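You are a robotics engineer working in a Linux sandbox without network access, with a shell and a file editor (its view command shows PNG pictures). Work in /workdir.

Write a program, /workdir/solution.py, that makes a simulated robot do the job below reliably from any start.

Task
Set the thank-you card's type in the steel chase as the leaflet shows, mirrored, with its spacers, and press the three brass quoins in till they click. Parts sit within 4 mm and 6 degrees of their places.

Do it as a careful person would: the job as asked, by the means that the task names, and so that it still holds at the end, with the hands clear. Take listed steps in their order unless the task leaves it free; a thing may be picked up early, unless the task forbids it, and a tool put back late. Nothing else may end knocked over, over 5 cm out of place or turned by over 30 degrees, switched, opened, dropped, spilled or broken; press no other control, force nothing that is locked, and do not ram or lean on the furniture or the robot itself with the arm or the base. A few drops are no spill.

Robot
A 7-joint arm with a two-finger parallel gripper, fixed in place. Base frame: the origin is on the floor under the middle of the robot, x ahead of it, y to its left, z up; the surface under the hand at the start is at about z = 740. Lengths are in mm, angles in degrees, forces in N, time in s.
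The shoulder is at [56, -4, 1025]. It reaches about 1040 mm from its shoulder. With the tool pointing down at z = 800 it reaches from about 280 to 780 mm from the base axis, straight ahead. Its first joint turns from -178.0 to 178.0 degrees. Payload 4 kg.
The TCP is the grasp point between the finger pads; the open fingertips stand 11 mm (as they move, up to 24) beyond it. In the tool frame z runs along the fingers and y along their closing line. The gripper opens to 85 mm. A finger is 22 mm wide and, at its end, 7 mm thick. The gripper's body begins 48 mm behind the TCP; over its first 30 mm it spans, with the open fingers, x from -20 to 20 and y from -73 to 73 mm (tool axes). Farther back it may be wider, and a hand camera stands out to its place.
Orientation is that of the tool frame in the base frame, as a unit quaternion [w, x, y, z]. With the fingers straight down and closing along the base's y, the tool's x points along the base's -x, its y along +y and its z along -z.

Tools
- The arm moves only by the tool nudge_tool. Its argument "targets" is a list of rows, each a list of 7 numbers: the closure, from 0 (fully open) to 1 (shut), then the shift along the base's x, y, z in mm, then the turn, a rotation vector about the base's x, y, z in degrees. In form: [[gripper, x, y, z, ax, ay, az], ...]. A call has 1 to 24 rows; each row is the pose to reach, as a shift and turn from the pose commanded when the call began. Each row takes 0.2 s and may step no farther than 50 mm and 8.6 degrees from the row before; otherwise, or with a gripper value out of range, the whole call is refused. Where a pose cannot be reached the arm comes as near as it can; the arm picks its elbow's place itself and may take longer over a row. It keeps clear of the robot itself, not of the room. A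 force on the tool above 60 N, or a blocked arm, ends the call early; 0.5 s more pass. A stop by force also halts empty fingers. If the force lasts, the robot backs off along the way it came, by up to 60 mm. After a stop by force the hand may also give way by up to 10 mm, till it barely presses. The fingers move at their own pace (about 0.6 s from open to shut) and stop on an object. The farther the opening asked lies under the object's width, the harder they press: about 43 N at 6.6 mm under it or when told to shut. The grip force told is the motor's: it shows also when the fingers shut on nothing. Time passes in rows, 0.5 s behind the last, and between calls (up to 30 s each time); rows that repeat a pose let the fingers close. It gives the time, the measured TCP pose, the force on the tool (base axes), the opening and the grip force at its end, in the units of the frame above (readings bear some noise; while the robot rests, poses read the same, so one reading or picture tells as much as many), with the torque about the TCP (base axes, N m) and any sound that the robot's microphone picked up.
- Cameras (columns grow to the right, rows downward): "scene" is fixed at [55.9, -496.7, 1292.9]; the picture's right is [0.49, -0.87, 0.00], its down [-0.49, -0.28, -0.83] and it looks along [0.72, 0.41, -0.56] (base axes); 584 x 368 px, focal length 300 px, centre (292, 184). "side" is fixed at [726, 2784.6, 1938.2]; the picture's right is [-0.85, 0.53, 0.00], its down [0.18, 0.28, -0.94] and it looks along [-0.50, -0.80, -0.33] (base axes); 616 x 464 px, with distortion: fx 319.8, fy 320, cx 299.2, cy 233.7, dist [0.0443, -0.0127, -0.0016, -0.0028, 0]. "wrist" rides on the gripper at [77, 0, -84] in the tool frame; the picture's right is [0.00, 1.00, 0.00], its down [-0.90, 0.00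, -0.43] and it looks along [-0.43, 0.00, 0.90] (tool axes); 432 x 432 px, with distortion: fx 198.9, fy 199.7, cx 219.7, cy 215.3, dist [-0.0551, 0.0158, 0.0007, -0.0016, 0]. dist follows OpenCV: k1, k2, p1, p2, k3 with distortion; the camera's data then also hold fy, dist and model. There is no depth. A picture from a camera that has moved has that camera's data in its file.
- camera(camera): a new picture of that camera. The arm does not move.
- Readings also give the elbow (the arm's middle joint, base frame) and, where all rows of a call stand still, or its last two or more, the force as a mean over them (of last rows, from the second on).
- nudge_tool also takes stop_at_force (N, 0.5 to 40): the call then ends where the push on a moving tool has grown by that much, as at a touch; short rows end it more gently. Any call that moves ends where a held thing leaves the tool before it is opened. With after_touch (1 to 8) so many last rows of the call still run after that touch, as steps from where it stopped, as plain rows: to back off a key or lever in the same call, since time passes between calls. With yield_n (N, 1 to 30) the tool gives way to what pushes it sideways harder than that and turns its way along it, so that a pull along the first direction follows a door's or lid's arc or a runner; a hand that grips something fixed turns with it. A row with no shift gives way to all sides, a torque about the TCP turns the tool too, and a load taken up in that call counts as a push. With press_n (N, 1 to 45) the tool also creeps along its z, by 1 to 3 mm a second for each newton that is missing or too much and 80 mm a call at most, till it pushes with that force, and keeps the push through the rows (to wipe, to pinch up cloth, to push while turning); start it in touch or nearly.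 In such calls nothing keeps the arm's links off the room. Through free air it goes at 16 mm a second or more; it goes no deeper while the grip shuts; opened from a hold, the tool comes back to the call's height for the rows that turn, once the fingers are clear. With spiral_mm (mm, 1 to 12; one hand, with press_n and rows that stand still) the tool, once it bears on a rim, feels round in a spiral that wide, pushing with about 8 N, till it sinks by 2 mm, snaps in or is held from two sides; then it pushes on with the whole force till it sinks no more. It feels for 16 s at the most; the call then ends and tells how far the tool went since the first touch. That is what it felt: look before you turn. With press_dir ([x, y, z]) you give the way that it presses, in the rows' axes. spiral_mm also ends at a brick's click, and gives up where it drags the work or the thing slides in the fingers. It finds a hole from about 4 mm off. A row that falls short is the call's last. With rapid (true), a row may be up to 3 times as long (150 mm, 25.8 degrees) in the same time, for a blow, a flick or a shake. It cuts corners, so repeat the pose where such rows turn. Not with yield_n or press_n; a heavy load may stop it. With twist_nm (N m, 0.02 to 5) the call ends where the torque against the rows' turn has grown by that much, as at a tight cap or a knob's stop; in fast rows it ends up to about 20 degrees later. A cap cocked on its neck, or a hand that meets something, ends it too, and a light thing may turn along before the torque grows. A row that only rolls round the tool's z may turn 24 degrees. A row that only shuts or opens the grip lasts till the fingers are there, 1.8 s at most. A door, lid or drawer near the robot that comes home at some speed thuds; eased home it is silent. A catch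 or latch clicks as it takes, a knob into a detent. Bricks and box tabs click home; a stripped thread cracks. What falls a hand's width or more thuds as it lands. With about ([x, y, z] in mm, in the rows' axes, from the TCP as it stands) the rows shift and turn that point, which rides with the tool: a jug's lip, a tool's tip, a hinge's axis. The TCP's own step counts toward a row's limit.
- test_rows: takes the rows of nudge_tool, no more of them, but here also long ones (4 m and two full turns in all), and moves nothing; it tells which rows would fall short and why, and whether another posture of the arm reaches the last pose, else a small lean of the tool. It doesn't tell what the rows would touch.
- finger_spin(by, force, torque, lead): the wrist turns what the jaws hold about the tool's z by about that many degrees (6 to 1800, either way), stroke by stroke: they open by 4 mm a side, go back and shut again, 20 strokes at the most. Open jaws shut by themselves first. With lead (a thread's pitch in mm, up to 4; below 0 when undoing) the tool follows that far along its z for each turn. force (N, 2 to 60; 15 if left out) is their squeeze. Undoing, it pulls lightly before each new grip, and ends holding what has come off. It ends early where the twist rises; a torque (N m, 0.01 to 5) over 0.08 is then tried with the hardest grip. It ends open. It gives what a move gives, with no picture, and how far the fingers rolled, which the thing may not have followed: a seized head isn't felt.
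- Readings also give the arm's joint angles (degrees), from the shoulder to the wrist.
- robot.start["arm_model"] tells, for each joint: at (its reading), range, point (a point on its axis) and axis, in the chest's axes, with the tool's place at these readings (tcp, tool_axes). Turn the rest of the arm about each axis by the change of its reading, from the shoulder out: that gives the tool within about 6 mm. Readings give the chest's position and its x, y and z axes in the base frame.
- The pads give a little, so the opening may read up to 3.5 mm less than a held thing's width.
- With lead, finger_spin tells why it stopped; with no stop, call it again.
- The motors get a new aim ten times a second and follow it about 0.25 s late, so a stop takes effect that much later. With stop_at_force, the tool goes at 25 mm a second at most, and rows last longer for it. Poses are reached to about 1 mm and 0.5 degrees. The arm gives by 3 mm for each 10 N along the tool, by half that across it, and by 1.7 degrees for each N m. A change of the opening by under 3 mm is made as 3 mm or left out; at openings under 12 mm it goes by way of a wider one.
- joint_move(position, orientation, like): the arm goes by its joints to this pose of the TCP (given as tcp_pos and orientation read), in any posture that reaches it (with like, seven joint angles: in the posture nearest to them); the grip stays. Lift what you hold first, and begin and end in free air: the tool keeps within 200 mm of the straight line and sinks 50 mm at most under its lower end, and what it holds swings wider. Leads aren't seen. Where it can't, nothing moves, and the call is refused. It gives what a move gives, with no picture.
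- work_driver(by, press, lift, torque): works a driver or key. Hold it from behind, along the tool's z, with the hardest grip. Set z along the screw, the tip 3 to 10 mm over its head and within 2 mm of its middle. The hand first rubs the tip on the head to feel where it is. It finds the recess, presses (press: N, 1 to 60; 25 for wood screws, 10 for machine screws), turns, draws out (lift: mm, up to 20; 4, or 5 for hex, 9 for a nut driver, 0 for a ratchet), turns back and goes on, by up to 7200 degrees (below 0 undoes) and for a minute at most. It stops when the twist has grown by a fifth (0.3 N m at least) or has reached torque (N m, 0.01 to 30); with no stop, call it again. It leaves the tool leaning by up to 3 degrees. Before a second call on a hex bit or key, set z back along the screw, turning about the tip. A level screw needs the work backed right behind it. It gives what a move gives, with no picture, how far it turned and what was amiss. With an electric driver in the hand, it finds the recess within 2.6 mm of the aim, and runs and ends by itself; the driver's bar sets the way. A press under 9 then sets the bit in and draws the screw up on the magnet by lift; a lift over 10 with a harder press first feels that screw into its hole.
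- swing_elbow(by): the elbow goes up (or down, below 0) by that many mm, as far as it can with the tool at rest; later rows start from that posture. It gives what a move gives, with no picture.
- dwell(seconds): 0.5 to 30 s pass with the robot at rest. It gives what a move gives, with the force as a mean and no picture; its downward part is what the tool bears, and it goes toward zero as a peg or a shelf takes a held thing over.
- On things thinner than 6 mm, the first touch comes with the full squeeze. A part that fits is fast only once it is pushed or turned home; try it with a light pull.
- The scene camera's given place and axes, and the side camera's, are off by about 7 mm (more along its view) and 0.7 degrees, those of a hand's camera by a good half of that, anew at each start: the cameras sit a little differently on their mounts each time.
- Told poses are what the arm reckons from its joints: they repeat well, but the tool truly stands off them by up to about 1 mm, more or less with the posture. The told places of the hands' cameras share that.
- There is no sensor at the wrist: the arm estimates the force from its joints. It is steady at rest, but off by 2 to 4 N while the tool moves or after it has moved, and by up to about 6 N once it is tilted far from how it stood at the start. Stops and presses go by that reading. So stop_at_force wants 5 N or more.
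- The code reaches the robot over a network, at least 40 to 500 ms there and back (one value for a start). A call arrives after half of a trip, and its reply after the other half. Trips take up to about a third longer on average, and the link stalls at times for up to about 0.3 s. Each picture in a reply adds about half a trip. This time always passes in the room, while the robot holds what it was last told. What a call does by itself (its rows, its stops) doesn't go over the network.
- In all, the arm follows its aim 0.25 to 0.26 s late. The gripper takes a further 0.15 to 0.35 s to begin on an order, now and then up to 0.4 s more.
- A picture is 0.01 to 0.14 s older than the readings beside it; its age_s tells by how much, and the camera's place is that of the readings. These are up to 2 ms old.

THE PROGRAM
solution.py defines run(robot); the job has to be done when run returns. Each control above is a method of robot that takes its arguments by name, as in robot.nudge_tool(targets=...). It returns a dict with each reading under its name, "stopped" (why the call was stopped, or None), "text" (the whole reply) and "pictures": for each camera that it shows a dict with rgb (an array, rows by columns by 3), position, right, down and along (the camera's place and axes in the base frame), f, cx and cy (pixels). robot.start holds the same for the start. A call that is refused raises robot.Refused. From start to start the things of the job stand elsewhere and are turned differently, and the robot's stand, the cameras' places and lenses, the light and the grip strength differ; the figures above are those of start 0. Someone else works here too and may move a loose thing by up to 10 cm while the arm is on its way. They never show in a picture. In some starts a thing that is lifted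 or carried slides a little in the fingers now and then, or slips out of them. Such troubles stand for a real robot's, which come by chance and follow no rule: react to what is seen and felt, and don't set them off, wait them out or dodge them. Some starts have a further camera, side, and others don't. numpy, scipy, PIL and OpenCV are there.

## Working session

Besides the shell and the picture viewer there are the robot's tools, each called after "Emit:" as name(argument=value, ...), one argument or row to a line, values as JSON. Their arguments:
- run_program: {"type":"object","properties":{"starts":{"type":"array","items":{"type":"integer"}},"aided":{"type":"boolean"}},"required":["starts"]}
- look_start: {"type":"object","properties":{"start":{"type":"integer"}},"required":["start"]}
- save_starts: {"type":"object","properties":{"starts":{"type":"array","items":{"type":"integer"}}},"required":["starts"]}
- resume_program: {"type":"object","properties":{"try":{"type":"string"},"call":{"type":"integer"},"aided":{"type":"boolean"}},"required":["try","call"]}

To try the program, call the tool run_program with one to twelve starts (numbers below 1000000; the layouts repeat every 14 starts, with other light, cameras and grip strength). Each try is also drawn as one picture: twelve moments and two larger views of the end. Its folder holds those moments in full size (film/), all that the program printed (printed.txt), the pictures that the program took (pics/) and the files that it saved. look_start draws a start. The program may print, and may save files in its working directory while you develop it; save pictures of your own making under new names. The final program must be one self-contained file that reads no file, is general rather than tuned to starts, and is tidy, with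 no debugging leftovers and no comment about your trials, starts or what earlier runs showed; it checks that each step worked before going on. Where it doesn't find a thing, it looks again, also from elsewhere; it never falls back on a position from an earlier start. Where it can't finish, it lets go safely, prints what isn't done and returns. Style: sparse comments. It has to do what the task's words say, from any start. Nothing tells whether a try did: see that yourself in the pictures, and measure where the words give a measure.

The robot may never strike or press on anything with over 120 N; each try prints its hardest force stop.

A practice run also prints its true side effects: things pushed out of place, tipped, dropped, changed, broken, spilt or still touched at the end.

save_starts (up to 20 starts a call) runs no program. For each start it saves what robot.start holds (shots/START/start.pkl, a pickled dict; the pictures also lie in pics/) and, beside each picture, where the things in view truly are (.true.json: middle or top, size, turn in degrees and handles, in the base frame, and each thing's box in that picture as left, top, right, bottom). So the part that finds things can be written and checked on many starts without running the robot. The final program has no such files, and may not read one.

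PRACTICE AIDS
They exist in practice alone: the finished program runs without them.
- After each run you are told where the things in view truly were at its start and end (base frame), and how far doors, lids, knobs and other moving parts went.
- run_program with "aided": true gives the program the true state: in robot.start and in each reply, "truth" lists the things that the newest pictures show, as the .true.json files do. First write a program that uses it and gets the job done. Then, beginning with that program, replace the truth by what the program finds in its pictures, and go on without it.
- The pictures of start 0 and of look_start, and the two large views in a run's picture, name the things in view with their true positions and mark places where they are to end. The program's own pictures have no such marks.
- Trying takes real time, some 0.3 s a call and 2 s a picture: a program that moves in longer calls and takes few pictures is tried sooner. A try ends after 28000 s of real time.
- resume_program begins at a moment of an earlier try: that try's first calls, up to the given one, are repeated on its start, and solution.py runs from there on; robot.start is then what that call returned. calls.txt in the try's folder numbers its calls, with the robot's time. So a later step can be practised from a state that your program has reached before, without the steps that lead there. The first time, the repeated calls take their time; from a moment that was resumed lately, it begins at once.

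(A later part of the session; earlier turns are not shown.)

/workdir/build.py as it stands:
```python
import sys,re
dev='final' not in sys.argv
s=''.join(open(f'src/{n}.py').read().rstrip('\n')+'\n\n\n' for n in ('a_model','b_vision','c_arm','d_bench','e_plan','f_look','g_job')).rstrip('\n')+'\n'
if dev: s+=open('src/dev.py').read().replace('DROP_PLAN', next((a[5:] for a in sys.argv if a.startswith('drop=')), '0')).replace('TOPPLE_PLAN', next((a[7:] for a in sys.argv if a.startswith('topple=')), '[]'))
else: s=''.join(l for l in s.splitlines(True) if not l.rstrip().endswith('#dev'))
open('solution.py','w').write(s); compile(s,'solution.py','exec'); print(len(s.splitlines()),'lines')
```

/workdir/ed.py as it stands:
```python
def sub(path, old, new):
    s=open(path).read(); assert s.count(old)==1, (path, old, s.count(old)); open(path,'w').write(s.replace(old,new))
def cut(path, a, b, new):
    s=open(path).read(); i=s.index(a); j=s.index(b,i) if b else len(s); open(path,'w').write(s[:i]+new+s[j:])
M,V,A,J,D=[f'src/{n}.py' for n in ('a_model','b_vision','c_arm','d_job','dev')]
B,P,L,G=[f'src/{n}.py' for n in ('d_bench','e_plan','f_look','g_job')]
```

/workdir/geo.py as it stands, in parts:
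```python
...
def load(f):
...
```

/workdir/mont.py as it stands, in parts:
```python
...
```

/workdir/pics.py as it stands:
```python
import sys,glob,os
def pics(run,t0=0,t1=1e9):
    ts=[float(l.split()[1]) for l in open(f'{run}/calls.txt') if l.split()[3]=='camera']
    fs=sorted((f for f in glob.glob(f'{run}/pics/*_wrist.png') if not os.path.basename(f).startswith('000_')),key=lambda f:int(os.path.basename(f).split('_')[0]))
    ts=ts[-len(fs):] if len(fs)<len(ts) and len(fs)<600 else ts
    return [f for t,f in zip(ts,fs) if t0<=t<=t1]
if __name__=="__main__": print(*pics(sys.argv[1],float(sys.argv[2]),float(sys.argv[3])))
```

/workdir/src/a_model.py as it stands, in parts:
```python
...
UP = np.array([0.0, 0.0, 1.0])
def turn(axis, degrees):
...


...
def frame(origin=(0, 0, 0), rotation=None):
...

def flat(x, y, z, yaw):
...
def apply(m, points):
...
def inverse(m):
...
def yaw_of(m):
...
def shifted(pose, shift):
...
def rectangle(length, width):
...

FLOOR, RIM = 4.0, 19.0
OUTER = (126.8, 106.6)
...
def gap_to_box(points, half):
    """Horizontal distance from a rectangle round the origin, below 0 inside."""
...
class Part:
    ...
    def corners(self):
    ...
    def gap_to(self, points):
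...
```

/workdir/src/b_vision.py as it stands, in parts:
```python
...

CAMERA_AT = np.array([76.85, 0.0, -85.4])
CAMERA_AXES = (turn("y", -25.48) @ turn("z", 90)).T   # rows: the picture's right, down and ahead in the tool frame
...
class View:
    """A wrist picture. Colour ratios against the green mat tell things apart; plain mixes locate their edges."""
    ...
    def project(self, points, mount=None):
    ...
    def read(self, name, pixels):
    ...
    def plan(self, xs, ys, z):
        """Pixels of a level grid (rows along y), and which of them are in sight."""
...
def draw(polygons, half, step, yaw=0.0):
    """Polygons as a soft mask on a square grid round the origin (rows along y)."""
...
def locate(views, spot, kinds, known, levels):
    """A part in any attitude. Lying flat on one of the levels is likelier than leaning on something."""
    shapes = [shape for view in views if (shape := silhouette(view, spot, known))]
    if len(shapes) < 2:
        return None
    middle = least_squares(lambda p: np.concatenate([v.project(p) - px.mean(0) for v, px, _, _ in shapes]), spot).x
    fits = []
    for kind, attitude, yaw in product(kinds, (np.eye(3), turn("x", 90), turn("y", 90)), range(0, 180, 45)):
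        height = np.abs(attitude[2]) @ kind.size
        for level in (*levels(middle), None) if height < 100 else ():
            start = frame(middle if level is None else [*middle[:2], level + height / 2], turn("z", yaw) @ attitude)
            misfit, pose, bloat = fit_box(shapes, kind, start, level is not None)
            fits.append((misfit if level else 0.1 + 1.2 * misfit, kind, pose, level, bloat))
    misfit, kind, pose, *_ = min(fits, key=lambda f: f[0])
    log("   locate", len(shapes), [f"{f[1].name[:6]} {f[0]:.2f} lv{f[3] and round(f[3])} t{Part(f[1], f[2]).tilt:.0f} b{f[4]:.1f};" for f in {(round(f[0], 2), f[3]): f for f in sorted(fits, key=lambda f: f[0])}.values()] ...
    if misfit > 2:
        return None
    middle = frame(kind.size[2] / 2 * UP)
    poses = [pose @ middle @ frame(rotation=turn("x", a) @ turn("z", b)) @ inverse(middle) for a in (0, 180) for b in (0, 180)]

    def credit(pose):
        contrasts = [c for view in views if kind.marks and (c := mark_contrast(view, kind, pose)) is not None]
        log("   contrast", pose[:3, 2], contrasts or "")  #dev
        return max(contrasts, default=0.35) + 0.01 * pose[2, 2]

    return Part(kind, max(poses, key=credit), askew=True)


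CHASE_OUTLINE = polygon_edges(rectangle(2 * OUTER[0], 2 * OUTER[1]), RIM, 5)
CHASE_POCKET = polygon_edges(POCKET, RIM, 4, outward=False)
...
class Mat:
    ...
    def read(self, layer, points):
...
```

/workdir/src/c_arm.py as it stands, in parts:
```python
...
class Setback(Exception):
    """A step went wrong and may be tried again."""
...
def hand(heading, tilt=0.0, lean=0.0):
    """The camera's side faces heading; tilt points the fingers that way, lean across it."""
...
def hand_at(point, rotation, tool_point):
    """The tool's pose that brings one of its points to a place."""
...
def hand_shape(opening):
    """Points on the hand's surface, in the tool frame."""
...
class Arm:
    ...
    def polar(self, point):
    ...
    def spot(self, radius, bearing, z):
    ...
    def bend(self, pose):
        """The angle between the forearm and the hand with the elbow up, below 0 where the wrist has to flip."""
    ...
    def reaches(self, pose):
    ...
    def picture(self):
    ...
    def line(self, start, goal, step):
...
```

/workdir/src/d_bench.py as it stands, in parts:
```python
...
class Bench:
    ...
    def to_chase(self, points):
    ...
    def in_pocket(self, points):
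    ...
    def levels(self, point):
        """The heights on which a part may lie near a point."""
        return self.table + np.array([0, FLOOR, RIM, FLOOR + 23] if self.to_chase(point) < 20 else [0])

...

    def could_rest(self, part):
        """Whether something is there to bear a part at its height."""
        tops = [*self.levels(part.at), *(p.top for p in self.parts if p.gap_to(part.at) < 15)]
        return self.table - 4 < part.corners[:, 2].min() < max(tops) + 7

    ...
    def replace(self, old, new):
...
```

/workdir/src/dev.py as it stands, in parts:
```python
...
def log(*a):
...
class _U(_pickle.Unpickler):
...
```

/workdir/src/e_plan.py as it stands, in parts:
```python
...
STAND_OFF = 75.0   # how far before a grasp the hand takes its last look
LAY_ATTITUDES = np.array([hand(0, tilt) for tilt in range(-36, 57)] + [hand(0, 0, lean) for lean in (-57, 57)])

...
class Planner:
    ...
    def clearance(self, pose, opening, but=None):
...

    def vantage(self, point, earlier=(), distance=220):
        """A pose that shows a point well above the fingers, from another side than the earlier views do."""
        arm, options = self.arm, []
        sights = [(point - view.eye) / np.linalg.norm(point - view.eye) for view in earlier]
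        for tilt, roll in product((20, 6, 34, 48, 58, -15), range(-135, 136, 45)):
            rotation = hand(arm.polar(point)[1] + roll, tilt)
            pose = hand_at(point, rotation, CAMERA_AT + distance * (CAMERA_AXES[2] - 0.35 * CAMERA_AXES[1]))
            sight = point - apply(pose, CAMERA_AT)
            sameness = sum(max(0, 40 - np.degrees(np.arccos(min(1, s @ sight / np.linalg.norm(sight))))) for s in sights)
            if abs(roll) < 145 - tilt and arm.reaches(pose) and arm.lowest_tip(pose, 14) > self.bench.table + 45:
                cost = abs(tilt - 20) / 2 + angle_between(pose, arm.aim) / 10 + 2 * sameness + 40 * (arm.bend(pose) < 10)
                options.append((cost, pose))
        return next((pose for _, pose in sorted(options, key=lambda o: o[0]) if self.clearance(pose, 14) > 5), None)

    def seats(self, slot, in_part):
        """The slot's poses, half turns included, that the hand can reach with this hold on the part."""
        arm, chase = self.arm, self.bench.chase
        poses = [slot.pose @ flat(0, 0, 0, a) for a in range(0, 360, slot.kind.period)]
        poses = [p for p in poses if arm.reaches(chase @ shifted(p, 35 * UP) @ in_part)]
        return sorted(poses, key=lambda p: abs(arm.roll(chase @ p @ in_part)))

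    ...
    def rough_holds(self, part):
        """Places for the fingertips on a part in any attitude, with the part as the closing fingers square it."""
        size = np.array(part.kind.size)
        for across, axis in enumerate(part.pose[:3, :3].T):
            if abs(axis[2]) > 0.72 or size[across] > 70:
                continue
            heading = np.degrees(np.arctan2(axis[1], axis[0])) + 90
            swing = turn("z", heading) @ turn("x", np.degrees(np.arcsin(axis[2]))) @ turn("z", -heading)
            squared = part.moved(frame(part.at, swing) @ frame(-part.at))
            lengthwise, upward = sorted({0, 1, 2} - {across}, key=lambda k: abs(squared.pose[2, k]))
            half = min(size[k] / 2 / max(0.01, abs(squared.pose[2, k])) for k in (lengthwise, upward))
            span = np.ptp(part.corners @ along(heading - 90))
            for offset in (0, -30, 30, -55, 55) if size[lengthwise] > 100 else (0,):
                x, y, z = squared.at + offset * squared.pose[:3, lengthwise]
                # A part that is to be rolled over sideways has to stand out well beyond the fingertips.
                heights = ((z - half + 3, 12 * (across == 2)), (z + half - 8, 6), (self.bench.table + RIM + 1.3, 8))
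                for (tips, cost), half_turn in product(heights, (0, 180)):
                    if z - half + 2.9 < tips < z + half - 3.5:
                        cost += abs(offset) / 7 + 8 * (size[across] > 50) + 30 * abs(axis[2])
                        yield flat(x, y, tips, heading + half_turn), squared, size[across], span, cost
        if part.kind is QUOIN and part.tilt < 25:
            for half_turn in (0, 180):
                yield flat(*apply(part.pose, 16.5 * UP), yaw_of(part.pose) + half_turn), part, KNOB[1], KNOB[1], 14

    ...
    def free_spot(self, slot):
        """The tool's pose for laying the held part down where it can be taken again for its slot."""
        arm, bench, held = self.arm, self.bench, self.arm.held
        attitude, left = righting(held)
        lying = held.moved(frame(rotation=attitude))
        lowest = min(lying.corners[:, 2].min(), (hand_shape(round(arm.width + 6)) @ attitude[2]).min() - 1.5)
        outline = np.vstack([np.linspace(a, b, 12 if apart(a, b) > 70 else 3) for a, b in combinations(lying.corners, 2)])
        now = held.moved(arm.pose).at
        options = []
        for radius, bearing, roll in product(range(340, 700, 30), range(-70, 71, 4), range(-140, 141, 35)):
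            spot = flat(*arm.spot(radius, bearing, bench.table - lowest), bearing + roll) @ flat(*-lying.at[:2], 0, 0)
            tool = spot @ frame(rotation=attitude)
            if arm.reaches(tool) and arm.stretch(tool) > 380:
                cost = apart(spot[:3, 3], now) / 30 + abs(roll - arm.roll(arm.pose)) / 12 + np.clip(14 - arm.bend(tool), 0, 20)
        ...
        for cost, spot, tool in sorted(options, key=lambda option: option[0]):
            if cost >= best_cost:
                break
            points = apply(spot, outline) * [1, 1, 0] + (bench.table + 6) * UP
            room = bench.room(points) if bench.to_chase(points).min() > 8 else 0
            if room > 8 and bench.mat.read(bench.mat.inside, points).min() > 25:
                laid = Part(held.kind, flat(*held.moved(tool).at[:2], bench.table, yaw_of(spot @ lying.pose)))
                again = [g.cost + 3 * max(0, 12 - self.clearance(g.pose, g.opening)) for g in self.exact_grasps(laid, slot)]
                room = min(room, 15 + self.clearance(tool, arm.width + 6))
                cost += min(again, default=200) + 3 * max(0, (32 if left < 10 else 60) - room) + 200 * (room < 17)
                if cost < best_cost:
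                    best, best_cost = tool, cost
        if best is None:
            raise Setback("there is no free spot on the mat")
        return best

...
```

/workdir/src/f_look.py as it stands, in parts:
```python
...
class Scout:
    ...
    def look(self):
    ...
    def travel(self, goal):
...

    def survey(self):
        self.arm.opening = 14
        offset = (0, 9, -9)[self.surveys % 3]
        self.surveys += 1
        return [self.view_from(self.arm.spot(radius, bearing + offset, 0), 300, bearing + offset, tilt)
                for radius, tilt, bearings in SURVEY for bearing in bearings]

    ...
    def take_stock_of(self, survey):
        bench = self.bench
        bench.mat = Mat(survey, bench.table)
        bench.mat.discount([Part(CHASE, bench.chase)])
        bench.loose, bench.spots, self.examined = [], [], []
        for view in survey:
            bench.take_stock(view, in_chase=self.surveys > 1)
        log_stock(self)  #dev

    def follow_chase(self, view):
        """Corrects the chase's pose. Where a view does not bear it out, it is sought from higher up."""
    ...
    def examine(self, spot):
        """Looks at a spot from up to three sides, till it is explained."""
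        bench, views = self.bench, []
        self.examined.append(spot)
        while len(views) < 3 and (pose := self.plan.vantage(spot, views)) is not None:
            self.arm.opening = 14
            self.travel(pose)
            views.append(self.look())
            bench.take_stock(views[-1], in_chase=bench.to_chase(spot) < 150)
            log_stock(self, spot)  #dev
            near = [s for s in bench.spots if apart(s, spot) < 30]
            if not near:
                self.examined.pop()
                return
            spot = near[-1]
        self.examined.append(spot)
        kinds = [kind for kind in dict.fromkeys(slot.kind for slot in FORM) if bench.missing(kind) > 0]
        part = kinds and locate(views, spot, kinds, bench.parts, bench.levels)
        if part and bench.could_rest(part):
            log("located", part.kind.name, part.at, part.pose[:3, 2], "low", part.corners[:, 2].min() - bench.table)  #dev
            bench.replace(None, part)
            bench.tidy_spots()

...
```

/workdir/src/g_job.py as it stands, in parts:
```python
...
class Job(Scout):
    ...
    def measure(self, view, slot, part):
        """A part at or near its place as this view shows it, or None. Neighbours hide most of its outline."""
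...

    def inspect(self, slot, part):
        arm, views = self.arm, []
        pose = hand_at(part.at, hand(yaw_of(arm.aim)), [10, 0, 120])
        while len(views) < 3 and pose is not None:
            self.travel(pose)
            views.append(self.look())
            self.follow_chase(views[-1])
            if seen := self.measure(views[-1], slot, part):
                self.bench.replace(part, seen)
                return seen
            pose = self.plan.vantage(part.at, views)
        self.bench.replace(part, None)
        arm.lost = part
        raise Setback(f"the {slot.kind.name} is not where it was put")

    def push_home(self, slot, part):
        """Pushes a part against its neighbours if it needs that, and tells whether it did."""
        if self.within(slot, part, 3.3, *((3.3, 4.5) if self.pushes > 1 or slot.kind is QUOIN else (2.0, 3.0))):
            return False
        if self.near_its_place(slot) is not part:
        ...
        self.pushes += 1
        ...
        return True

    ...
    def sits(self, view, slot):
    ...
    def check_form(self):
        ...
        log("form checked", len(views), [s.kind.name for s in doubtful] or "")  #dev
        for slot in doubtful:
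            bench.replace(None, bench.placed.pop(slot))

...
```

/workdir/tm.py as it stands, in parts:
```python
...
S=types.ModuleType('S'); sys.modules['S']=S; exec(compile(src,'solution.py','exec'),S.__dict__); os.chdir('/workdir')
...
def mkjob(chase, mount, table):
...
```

View /tmp/m.png

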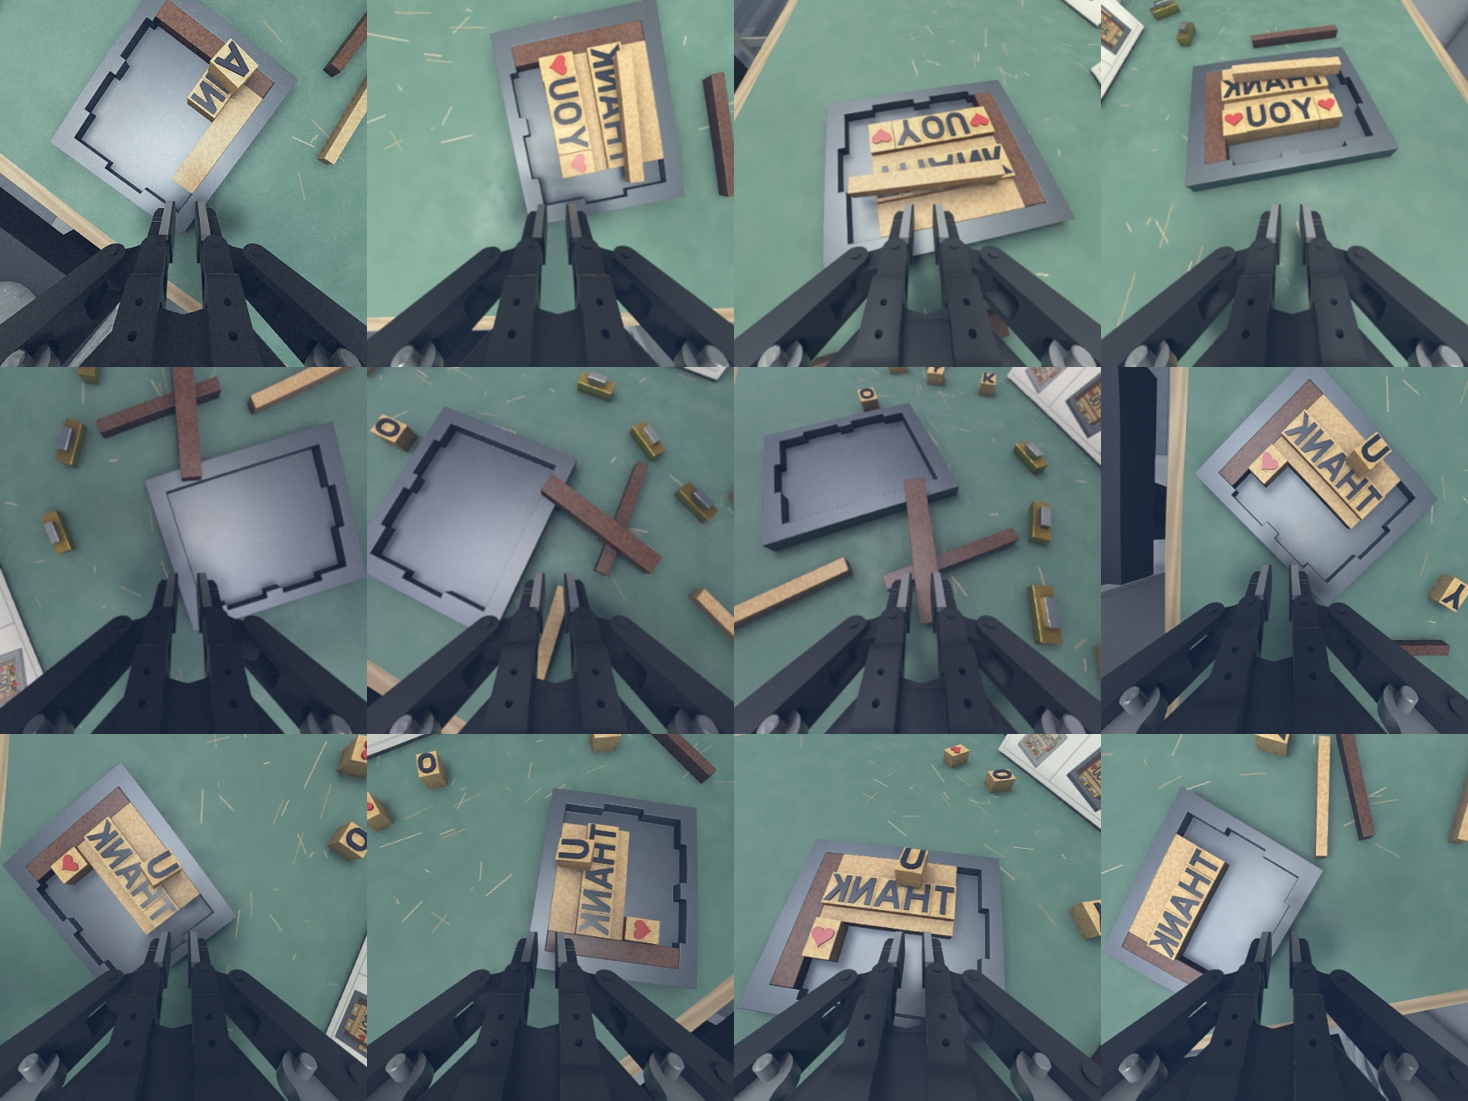

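```bash
cd /workdir && cat > hs.py <<'E'
from tm import *
import re, cv2, time
from pics import pics
def setup(run):
    l=[x for x in open(run+'/dev.txt') if x.startswith('chase [')][1]
    n=[float(x) for x in re.findall(r'-?\d+\.?\d*',l)]
    return mkjob(S.flat(*n[:4]),n[4:10],n[10])
def sweep(views,centre,half,zs,step=1.0,win=9):
    xs,ys=(np.arange(c-half,c+half,step) for c in centre[:2])
    greys=[cv2.GaussianBlur(np.log(v.picture['rgb'].astype(np.float32).sum(2)+30),(0,0),0.6) for v in views]
    vol=[]
    blur=lambda a: cv2.blur(a,(win,win))
    for z in zs:
        ims=[];ws=[]
        for v,g in zip(views,greys):
            px,seen=v.plan(xs,ys,z); px=px.astype(np.float32)
            im=cv2.remap(g,px[...,0],px[...,1],cv2.INTER_LINEAR); im=im-cv2.GaussianBlur(im,(0,0),3)
            ims.append(im/np.sqrt(blur(im*im)+1e-5)*seen); ws.append(seen*1.0)
        s=sum(ims); n=sum(ws)
        vol.append(blur((s*s-sum(i*i for i in ims))/np.maximum(n*(n-1),2)))
    vol=np.array(vol)
    return vol.argmax(0),vol.max(0),vol
if __name__=="__main__":
  out=[]
  for run,t0,t1,c in (('runs/022_start21',847,905,(540,-80)),('runs/022_start42',992,1017,(470,50)),('runs/022_start27',161,222,(542,-221))):
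    j=setup(run); fs=pics(run,t0,t1); views=[S.View(geo.load(f),14,j.mount) for f in fs]
    zs=j.bench.table+np.arange(0,64,1.0); t=time.time()
    k,q,_=sweep(views,c,130,zs); print(len(fs),time.time()-t)
    col=cv2.applyColorMap(np.uint8(k*4),cv2.COLORMAP_TURBO)*np.clip(q/0.5,0,1)[...,None]
    out.append(cv2.resize(np.uint8(col),None,fx=2,fy=2,interpolation=0))
  cv2.imwrite('/tmp/m.png',np.hstack(out))
E
python3 hs.py
```

```text
6 1.8903334140777588
4 1.1016502380371094
6 1.7313251495361328
```

View /tmp/m.png

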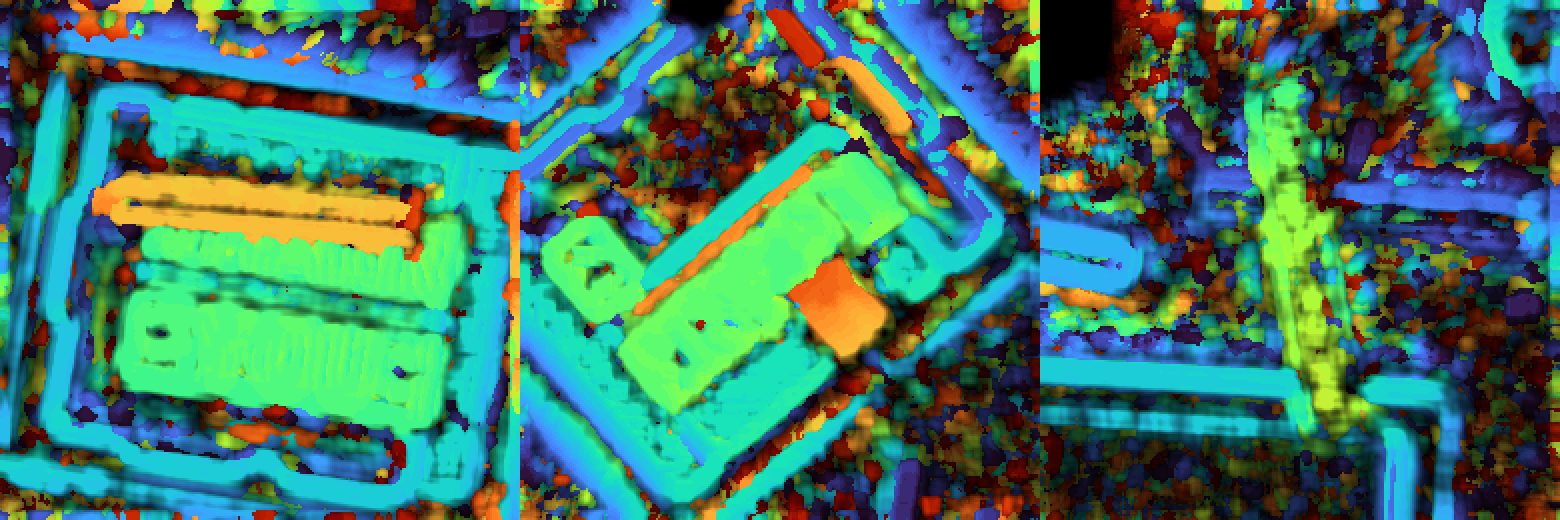

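```bash
cd /workdir && grep -v "\. pic" runs/022_start42/dev.txt | sed -n '/SETBACK 616/,/SETBACK 771/p' | grep -v "^   \. [0-9]\|elbow" | cut -c1-200 | head -50; python3 mont.py /tmp/m.png 5 0.7 0 $(python3 pics.py runs/022_start42 620 775)
```

```text
SETBACK 616.4 the narrow pale spacer slipped out
examine [500. -79.] 11 ['Y(658,-96,155;0.98)', 'narrow dark s(590,-191,4;1.00)', 'narrow pale s(566,-143,169;0.83)'] spots 
grasp narrow pale spacer [565.86 -142.9] 169.39 tilt 0 score 0.83 exact True cost 2.64 tilt 0 roll 5.14 skew 0 w 17 open 31 room 11.77
   refit narrow pale spacer [1.19 0.22] -0.59 1 0.67 1
examine [ 567. -141.] 11 ['narrow dark s(590,-191,4;1.00)', 'Y(657,-96,155;0.99)', 'narrow pale s(565,-143,170;0.79)'] spots 
grasp narrow pale spacer [565.49 -142.69] 169.67 tilt 0 score 0.79 exact True cost 2.65 tilt 0 roll 5.42 skew 0 w 17 open 31 room 12.03
   refit narrow pale spacer [0.88 0.29] -0.67 1 0.78 1
grasp narrow pale spacer [564.57 -142.82] 169.01 tilt 0 score 1 exact True cost 2.32 tilt 0 roll 4.79 skew 0 w 17 open 31 room 11.92
closed 17 14.8
SETBACK 633 the narrow pale spacer lies on its side
grasp narrow pale spacer [564.57 -142.82] 169.01 tilt 90 score 0 exact False cost 59.32 tilt 0 roll 4.79 skew 0 w 15 open 29 room 18.68
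closed 15 14.8
laid [358.27 -267.29 755.27] 147.34
examine [ 358. -267.] 11 ['narrow pale s(355,-273,137;0.81)'] spots 
grasp narrow pale spacer [355.13 -272.68] 137.48 tilt 0 score 0.81 exact True cost 3.12 tilt 0 roll 0.19 skew 0 w 17 open 31 room 100
   refit narrow pale spacer [1.31 -0.54] -0.34 1 0.77 1
grasp narrow pale spacer [354.95 -270.91] 137.47 tilt 0 score 0.77 exact True cost 2.31 tilt 0 roll 0.02 skew 0 w 17 open 31 room 100
closed 17 14.8
SETBACK 663.7 the narrow pale spacer lies on its side
grasp narrow pale spacer [354.95 -270.91] 137.47 tilt 90 score 0 exact False cost 59 tilt 0 roll 0.02 skew 0 w 15 open 29 room 100
closed 15 14.8
laid [357.36 -268.28 755.2] 147.06
examine [ 357. -268.] 11 ['narrow pale s(356,-272,138;0.82)'] spots 
grasp narrow pale spacer [355.51 -272.06] 137.81 tilt 0 score 0.82 exact True cost 3.13 tilt 0 roll 0.42 skew 0 w 17 open 31 room 100
   refit narrow pale spacer [1.38 -0.82] -0.55 1 0.62 1
examine [ 356. -268.] 10  spots [[358 -270]]
examine [ 358. -270.] 10  spots [[358 -270]]
examine [ 358. -270.] 10  spots [[358 -270]]
   locate 3 ['narrow 1.06 lvNone t74 b-1.9;', 'narrow 1.08 lvNone t18 b-2.4;', 'narrow 1.33 lv740 t90 b-0.8;', 'narrow 1.62 lv740 t0 b-0.7;']
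   contrast [0.66 0.71 0.26] 
   contrast [0.66 0.71 0.26] 
   contrast [-0.66 -0.71 -0.26] 
   contrast [-0.66 -0.71 -0.26] 
located narrow pale spacer [356.12 -271.24 753.14] [0.66 0.71 0.26] low 1.97
grasp narrow pale spacer [356.12 -271.24] 137.45 tilt 75.16 score 0 exact False cost 67.8 tilt 0 roll -0.34 skew -0.26 w 15 open 33.54 room 100
closed 15 14.8
laid [357.7 -267.46 754.73] 32.77
examine [ 358. -267.] 10  spots [[358 -267] [369 -253]]
examine [ 369. -253.] 11 ['narrow pale s(366,-257,138;0.86)'] spots 
grasp narrow pale spacer [366.36 -256.94] 137.83 tilt 0 score 0.86 exact True cost 3.85 tilt 0 roll -2.2 skew 0 w 17 open 31 room 100
   refit narrow pale spacer [1.72 -1.72] 0.21 1 0.83 1
grasp narrow pale spacer [366.24 -254.51] 138.04 tilt 0 score 1 exact True cost 2.31 tilt 0 roll -2.26 skew 0 w 17 open 31 room 100
closed 17 14.8
SETBACK 741.8 the narrow pale spacer lies on its side
grasp narrow pale spacer [366.24 -254.51] 138.04 tilt 90 score 0 exact False cost 59.15 tilt 0 roll -2.26 skew 0 w 15 open 29 room 100
closed 15 14.8
laid [352.1 -227.48 754.22] 33.07
examine [ 352. -227.] 11 ['narrow pale s(360,-219,142;0.80)'] spots 
grasp narrow pale spacer [359.7 -218.58] 141.82 tilt 0 score 0.8 exact True cost 3.13 tilt 0 roll -2.1 skew 0 w 17 open 31 room 100
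   refit narrow pale spacer [1.5 0.67] 0.63 1 0.8 1
```

View /tmp/m.png

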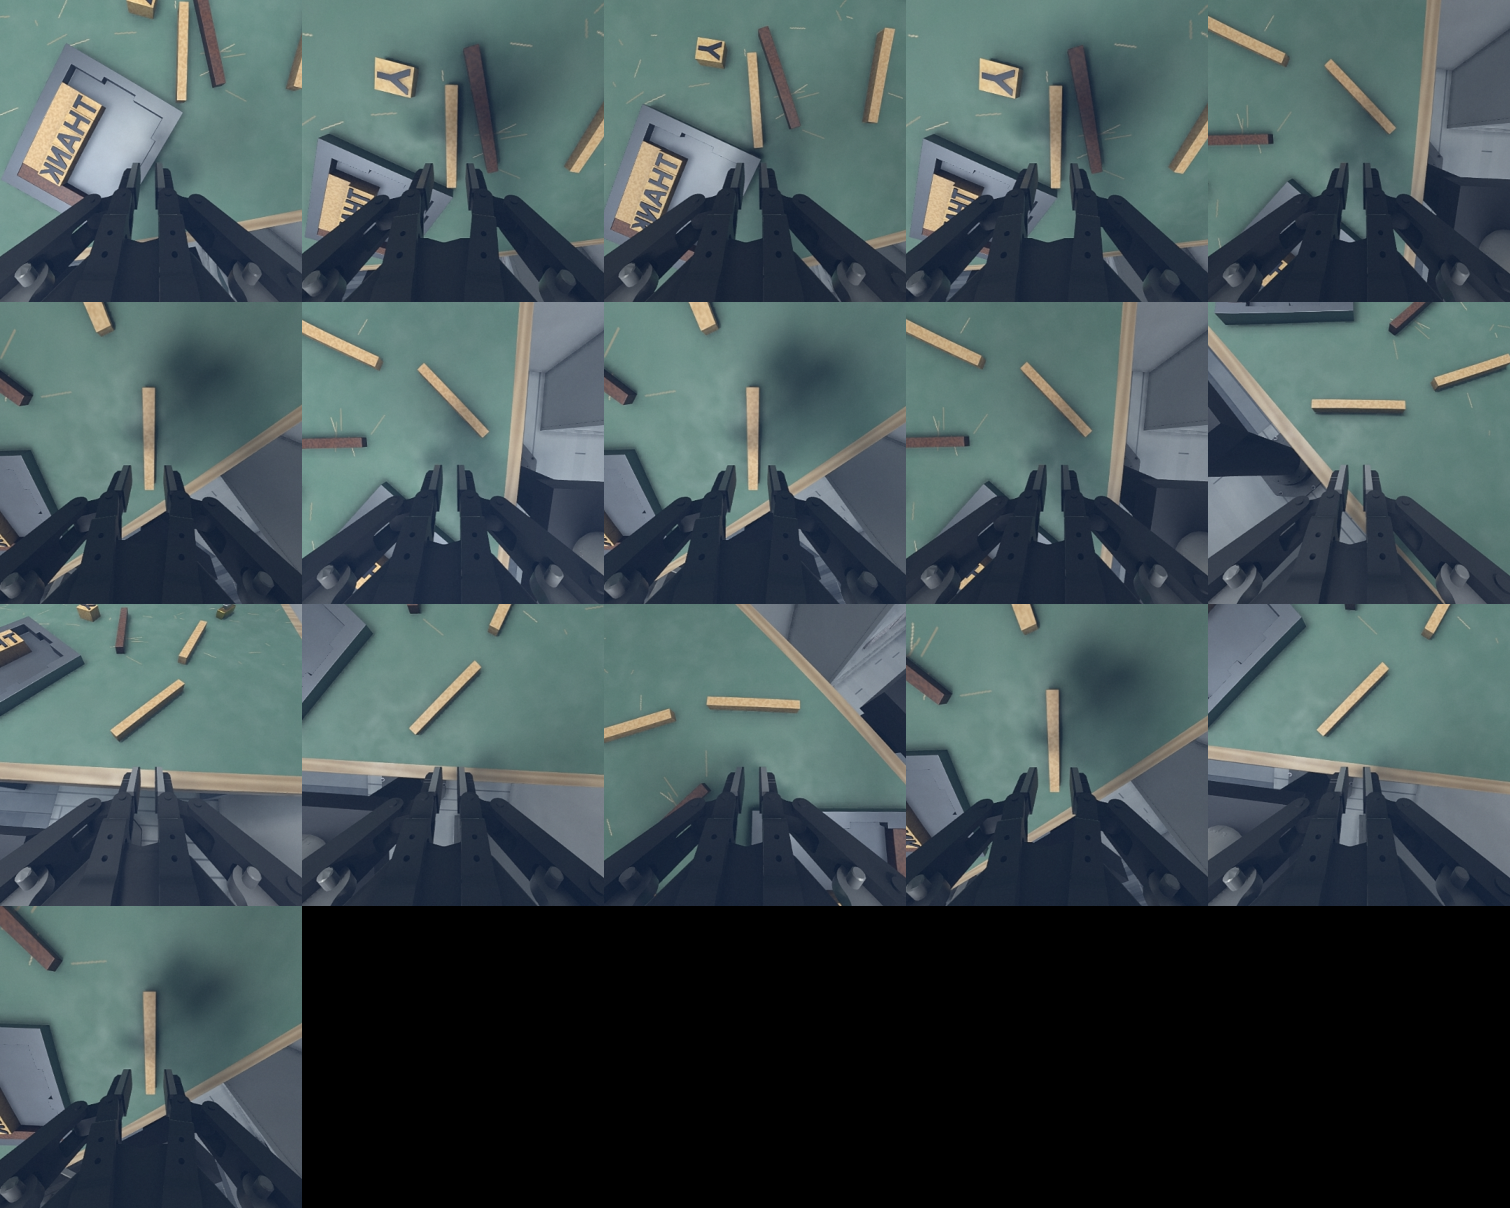

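```bash
cd /workdir && python3 - <<'E'
from ed import *
sub(P,'''                heights = ((z - half + 3, 12 * (across == 2)), (z + half - 8, 6), (self.bench.table + RIM + 1.3, 8))
''','''                heights = ((z - half + 3, 20 * (across == 2)), (z + half - (5 if across == 2 else 8), 6),
                           (self.bench.table + RIM + 1.3, 8), (self.bench.table + TYPE_TOP + 1.3, 8))
''')
sub(P,'(hand_shape(round(arm.width + 6)) @ attitude[2]).min() - 1.5)','(hand_shape(round(arm.width + 2)) @ attitude[2]).min())')
sub(P,'self.clearance(tool, arm.width + 6))','self.clearance(shifted(tool, 4 * UP), arm.width + 6))')
sub(M,'FLOOR, RIM = 4.0, 19.0','FLOOR, RIM, TYPE_TOP = 4.0, 19.0, 27.0')
sub(B,'[0, FLOOR, RIM, FLOOR + 23]','[0, FLOOR, RIM, TYPE_TOP]')
cut(P,'    def vantage(','    def seats(','''    def stands(self, point):
        """Poses that show a point well above the fingers, from above and from its sides."""
        arm, poses, eyes = self.arm, [], []
        bearing = arm.polar(point)[1]
        for ahead, aside in STANDS:
            for back, height in product(range(-ahead, 260, 25), (215, 300)):
                eye = apply(flat(*point[:2], self.bench.table, bearing), [-back, aside, height])
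                slant = np.degrees(np.arctan2(back, height))
                tries = (hand_at(eye, hand(bearing, slant + spare), CAMERA_AT) for spare in (7, -4, -15))
                pose = next((p for p in tries if arm.reaches(p) and arm.bend(p) > 10 and self.clearance(p, 14) > 5), None)
                if pose is not None:
                    if all(np.linalg.norm(eye - other) > 40 for other in eyes):
                        poses.append(pose)
                        eyes.append(eye)
                    break
        return poses

''')
sub(P,'LAY_ATTITUDES =','STANDS = ((-25, 0), (-25, 110), (65, 45), (40, -70), (-60, -110), (-150, 0))   # the camera, ahead of a point and aside\nLAY_ATTITUDES =')
cut(G,'    def inspect(','    def push_home(','''    def inspect(self, slot, part):
        for view in self.views_of(part.at, hand_at(part.at, hand(yaw_of(self.arm.aim)), [10, 0, 120])):
            self.follow_chase(view)
            if seen := self.measure(view, slot, part):
                self.bench.replace(part, seen)
                return seen
        self.bench.replace(part, None)
        self.arm.lost = part
        raise Setback(f"the {slot.kind.name} is not where it was put")

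''')
cut(G,'        bench, views = self.bench, []\n        doubtful','        for slot in doubtful:\n','''        bench = self.bench
        doubtful = [slot for slot in bench.placed if slot not in self.locked]
        for view in self.views_of(bench.chase[:3, 3]):
            self.follow_chase(view)
            doubtful = [slot for slot in doubtful if not self.sits(view, slot)]
            log("form checked", [s.kind.name for s in doubtful] or "")  #dev
            if not doubtful:
                return
''')
sub(L,'''    def survey(self):''','''    def views_of(self, point, first=None):
        """Looks at a point from one side after another, for as long as views are asked for."""
        if first is not None:
            self.travel(first)
            yield self.look()
        self.arm.opening = 14
        for pose in self.plan.stands(point):
            self.travel(pose)
            yield self.look()

    def survey(self):''')
E
sed -n '/def examine/,/def search/p' src/f_look.py >/dev/null; python3 build.py; python3 - <<'E'
from tm import *
S.log=lambda *a: None
j=mkjob(S.flat(445.92,35.05,740.44,-40.49),[2.73,4.05,-2.21,-0.13,-0.4,-0.54],740.44)
fs=sorted(glob.glob('runs/016_start14/pics/*wrist.png'))[:12]
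j.surveys=1; j.take_stock_of([S.View(geo.load(f),14,j.mount) for f in fs])
for p in ((330,0),(446,35),(624,-150),(790,100),(790,370),(930,-336),(520,-680),(750,-690),(350,500)):
    p=np.array([*p,755.]); b=j.arm.polar(p)[1]
    print(p[:2],[(*np.round(S.apply(S.inverse(S.flat(*p[:2],740,b)),S.apply(q,S.CAMERA_AT))).astype(int).tolist(),round(np.degrees(np.arccos(-q[2,2])))) for q in j.plan.stands(p)])
E
```

```text
2000 lines
[330.   0.] [(65, 45, 215, 10), (40, -70, 300, 1)]
[446.  35.] [(-25, 0, 215, 3), (-25, 110, 215, 14), (65, 45, 215, 10), (40, -70, 215, 4), (-60, -110, 215, 1)]
[ 624. -150.] [(-25, 0, 215, 14), (-25, 110, 215, 14), (65, 45, 215, 10), (40, -70, 215, 4), (-60, -110, 215, 23), (-150, 0, 300, 23)]
[790. 100.] [(-25, 0, 215, 14), (-25, 110, 215, 14), (15, 45, 215, 3), (15, -70, 300, 4), (-60, -110, 215, 23), (-150, 0, 215, 20)]
[790. 370.] [(-25, 0, 215, 14), (-25, 110, 215, 14), (-10, 45, 215, 10), (-10, -70, 215, 10), (-60, -110, 215, 23), (-150, 0, 215, 31)]
[ 930. -336.] [(-75, 0, 215, 26), (-150, 110, 300, 12), (-85, 45, 215, 29), (-85, -70, 215, 29), (-85, -110, 215, 29), (-150, 0, 215, 31)]
[ 520. -680.] [(-25, 0, 215, 14), (-25, 110, 215, 14), (-10, 45, 215, 10), (-10, -70, 215, 10), (-60, -110, 215, 23), (-150, 0, 215, 31)]
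[ 750. -690.] [(-100, 0, 215, 32), (-100, 110, 215, 32), (-110, 45, 215, 34), (-110, -70, 215, 34), (-150, 0, 215, 42)]
[350. 500.] [(-25, 0, 215, 14), (-25, 110, 215, 14), (65, 45, 215, 10), (40, -70, 215, 4), (-60, -110, 215, 23), (-150, 0, 300, 23)]
```

```bash
cd /workdir && python3 - <<'E'
from ed import *
sub(P,'product(range(-ahead, 260, 25), (215, 300))','product(sorted(range(-90, 260, 20), key=lambda b: abs(b + ahead)), (215, 300))')
sub(P,'for spare in (7, -4, -15))','for spare in (7, -4, -15, 16))')
sub(V,'''    middle = frame(kind.size[2] / 2 * UP)
    poses = [pose @ middle''','''    return facing(views, kind, pose)


def facing(views, kind, pose):
    """Of the ways in which a part fills a box, the one that shows its glyph or knob where the views do."""
    middle = frame(kind.size[2] / 2 * UP)
    poses = [pose @ middle''')
sub(V,'''CHASE_OUTLINE = polygon''','''def relief(views, xs, ys, zs):
    """How well the views agree that wood or brass lies at each height (first axis) over each place."""
    layers = []
    for z in zs:
        total = squares = count = warm = 0
        for view in views:
            pixels, seen = view.plan(xs, ys, z)
            grain = np.log(view.read("light", pixels) + 0.01)
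            grain -= cv2.GaussianBlur(grain, (0, 0), 2)
            grain *= seen / np.sqrt(cv2.blur(grain * grain, (5, 5)) + 1e-5)
            total, squares, count = total + grain, squares + grain * grain, count + seen
            warm = warm + seen * cv2.dilate(np.uint8(view.read("warm", pixels) > 0.07), np.ones((7, 7), np.uint8))
        agreement = cv2.blur((total * total - squares) / np.maximum(count * (count - 1), 4), (5, 5))
        layers.append(agreement * (warm >= count))
    return np.array(layers)


def locate_on_top(views, spot, kinds, known_top):
    """A part lying on others, which colour does not tell from them: its face stands above the known heights."""
    step, span = 1.5, np.arange(-165, 165, 1.5)
    xs, ys = spot[0] + span, spot[1] + span
    cells = np.stack([*np.meshgrid(xs, ys), np.zeros((len(ys), len(xs)))], -1)
    known = known_top(cells)
    zs = known.min() + np.arange(10, 78, step)
    volume = relief(views, xs, ys, zs)
    above = zs[:, None, None] > known + 4
    quality, height = (volume * above).max(0), zs[(volume * above).argmax(0)]
    smooth = np.abs(height - cv2.medianBlur(np.float32(height), 5)) < 2
    raised = np.float32(np.clip(6 * (quality - np.maximum((volume * ~above).max(0), 0.25)), 0, 1) * smooth)
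    DEBUG.update(raised=raised, height=height, quality=quality, known=known)  #dev
    best = (0, None)
    for kind, attitude in product(kinds, (np.eye(3), turn("x", 90), turn("y", 90))):
        length, width, depth = np.abs(attitude) @ kind.size
        for yaw in range(0, 180, 3 if length > 100 else 6) if depth < 45 else ():
            face = draw([rectangle(length + 3, width + 3)], length / 2 + 20, step, yaw)
            answer = cv2.filter2D(raised - 0.35, -1, face, borderType=cv2.BORDER_CONSTANT)
            _, value, _, (i, j) = cv2.minMaxLoc(answer)
            if value > best[0] and value > 0.15 * face.sum():
                best = (value, (kind, attitude, flat(xs[i], ys[j], 0, yaw), value / face.sum()))
    if best[1] is None:
        return None
    kind, attitude, footprint, share = best[1]
    length, width, depth = np.abs(attitude) @ kind.size
    local = apply(inverse(footprint), cells)
    on_face = (gap_to_box(local, (length / 2, width / 2)) < 0) & (raised > 0.5)
    (x, y, _), z = local[on_face].T, height[on_face]
    top, *slopes = least_squares(lambda v: np.append(v[0] + v[1] * x + v[2] * y - z, 20 * v[1:]), [np.median(z), 0, 0],
                                 loss="cauchy", f_scale=1.5).x
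    lean = Rotation.from_rotvec(np.arctan([slopes[1], -slopes[0], 0])).as_matrix()
    pose = footprint @ frame(top * UP, lean) @ frame(-depth / 2 * UP, attitude) @ frame(-kind.size[2] / 2 * UP)
    log("   on top", kind.name, length, width, share, footprint[:2, 3], yaw_of(footprint), top, slopes)  #dev
    return facing(views, kind, pose)


CHASE_OUTLINE = polygon''')
sub(V,'CAMERA_AT = np','DEBUG = {}  #dev\nCAMERA_AT = np')
sub(B,'''    def could_rest(''','''    def top_at(self, points):
        """The height of what is known to be at some places, or close beside them."""
        tops = [self.table + RIM * (self.to_chase(points) < 4) - (RIM - FLOOR) * (self.in_pocket(points) > 4)]
        return np.max(tops + [part.top * (part.gap_to(points) < 4) for part in self.parts], 0)

    def could_rest(''')
E
python3 build.py; cat > ht.py <<'E'
from hs import *
import pickle
def load_ck(j,run,t):
    cks=[l.split() for l in open(run+'/dev.txt') if '. checkpoint' in l]
    name=[c[2] for c in cks if float(c[3])<=t][-1]
    state,bench,_=S._U(open(f'{run}/{name}.pkl','rb')).load(); j.bench.__dict__.update(bench)
def case(run,t0,t1,c,kind):
    j=setup(run); load_ck(j,run,t0); fs=pics(run,t0,t1); views=[S.View(geo.load(f),14,j.mount) for f in fs]
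    kind=next(s.kind for s in S.FORM if s.kind.name==kind); j.bench.loose=[p for p in j.bench.loose if p.kind is not kind]
    t=time.time(); p=S.locate_on_top(views,np.array(c,float),[kind],j.bench.top_at)
    print(run,len(fs),f'{time.time()-t:.1f}s',p and (np.round(p.at,1),round(S.yaw_of(p.pose)),round(p.tilt),round(p.corners[:,2].min()-j.bench.table),j.bench.could_rest(p)))
    d=S.DEBUG; col=cv2.applyColorMap(np.uint8(np.clip((d['height']-740)*4,0,255)),cv2.COLORMAP_TURBO)*d['raised'][...,None]+(d['known']-740)[...,None]*1.5
    im=views[0].picture['rgb'][...,::-1].copy()
    if p:
        px=views[0].project(p.corners)
        for a in range(8):
            for b in (1,2,4):
                if not a&b: cv2.line(im,np.int32(px[a]).tolist(),np.int32(px[a|b]).tolist(),(255,0,255),1)
    return np.vstack([cv2.resize(np.uint8(np.clip(col,0,255)),(432,432),interpolation=0),im])
if __name__=="__main__":
    cv2.imwrite('/tmp/m.png',np.hstack([case(*a) for a in (('runs/022_start21',847,905,(540,-80),'narrow pale spacer'),('runs/022_start42',992,1017,(470,50),'U'),('runs/022_start27',161,222,(542,-221),'wide dark spacer'),('runs/022_start17',301,345,(452,-22),'A'))]))
E
python3 ht.py
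```

```text
2065 lines
   on top narrow pale spacer 151 17 0.56 [540 -105.5] 6 782.61 [-0 0.05]
   contrast [0.01 -0.05 1] 
   contrast [0.01 -0.05 1] 
   contrast [-0.01 0.05 -1] 
   contrast [-0.01 0.05 -1] 
runs/022_start21 6 1.4s (array([ 539.9, -105.1,  775.1]), 6, 3, 27, np.True_)
   on top U 29 42 0.54 [500 74] 144 786.12 [0 0.24]
   contrast [0.14 0.19 0.97] [1.24 1.28 1.41 1.28]
   contrast [0.14 0.19 0.97] [1.67 1.57 1.75 1.74]
   contrast [-0.14 -0.19 -0.97] 
   contrast [-0.14 -0.19 -0.97] 
runs/022_start42 4 0.9s (array([498.5,  72. , 775.4]), -36, 13, 20, np.True_)
   on top wide dark spacer 166 25 0.34 [540.5 -224] 81 771.9 [0.05 -0.06]
   contrast [-0.06 -0.04 1] 
   contrast [-0.06 -0.04 1] 
   contrast [0.06 0.04 -1] 
   contrast [0.06 0.04 -1] 
runs/022_start27 6 1.4s (array([ 541. , -223.7,  764.4]), 81, 4, 12, np.True_)
   on top A 33 42 0.56 [528.5 -52] 174 789.95 [-0.02 -0]
   contrast [-0.02 0 1] [2.66 2.28 2.39]
   contrast [-0.02 0 1] [1.68 1.48 1.51]
   contrast [0.02 -0 -1] 
   contrast [0.02 -0 -1] 
runs/022_start17 13 2.3s (array([528.7, -52. , 779. ]), 174, 1, 27, np.True_)
```

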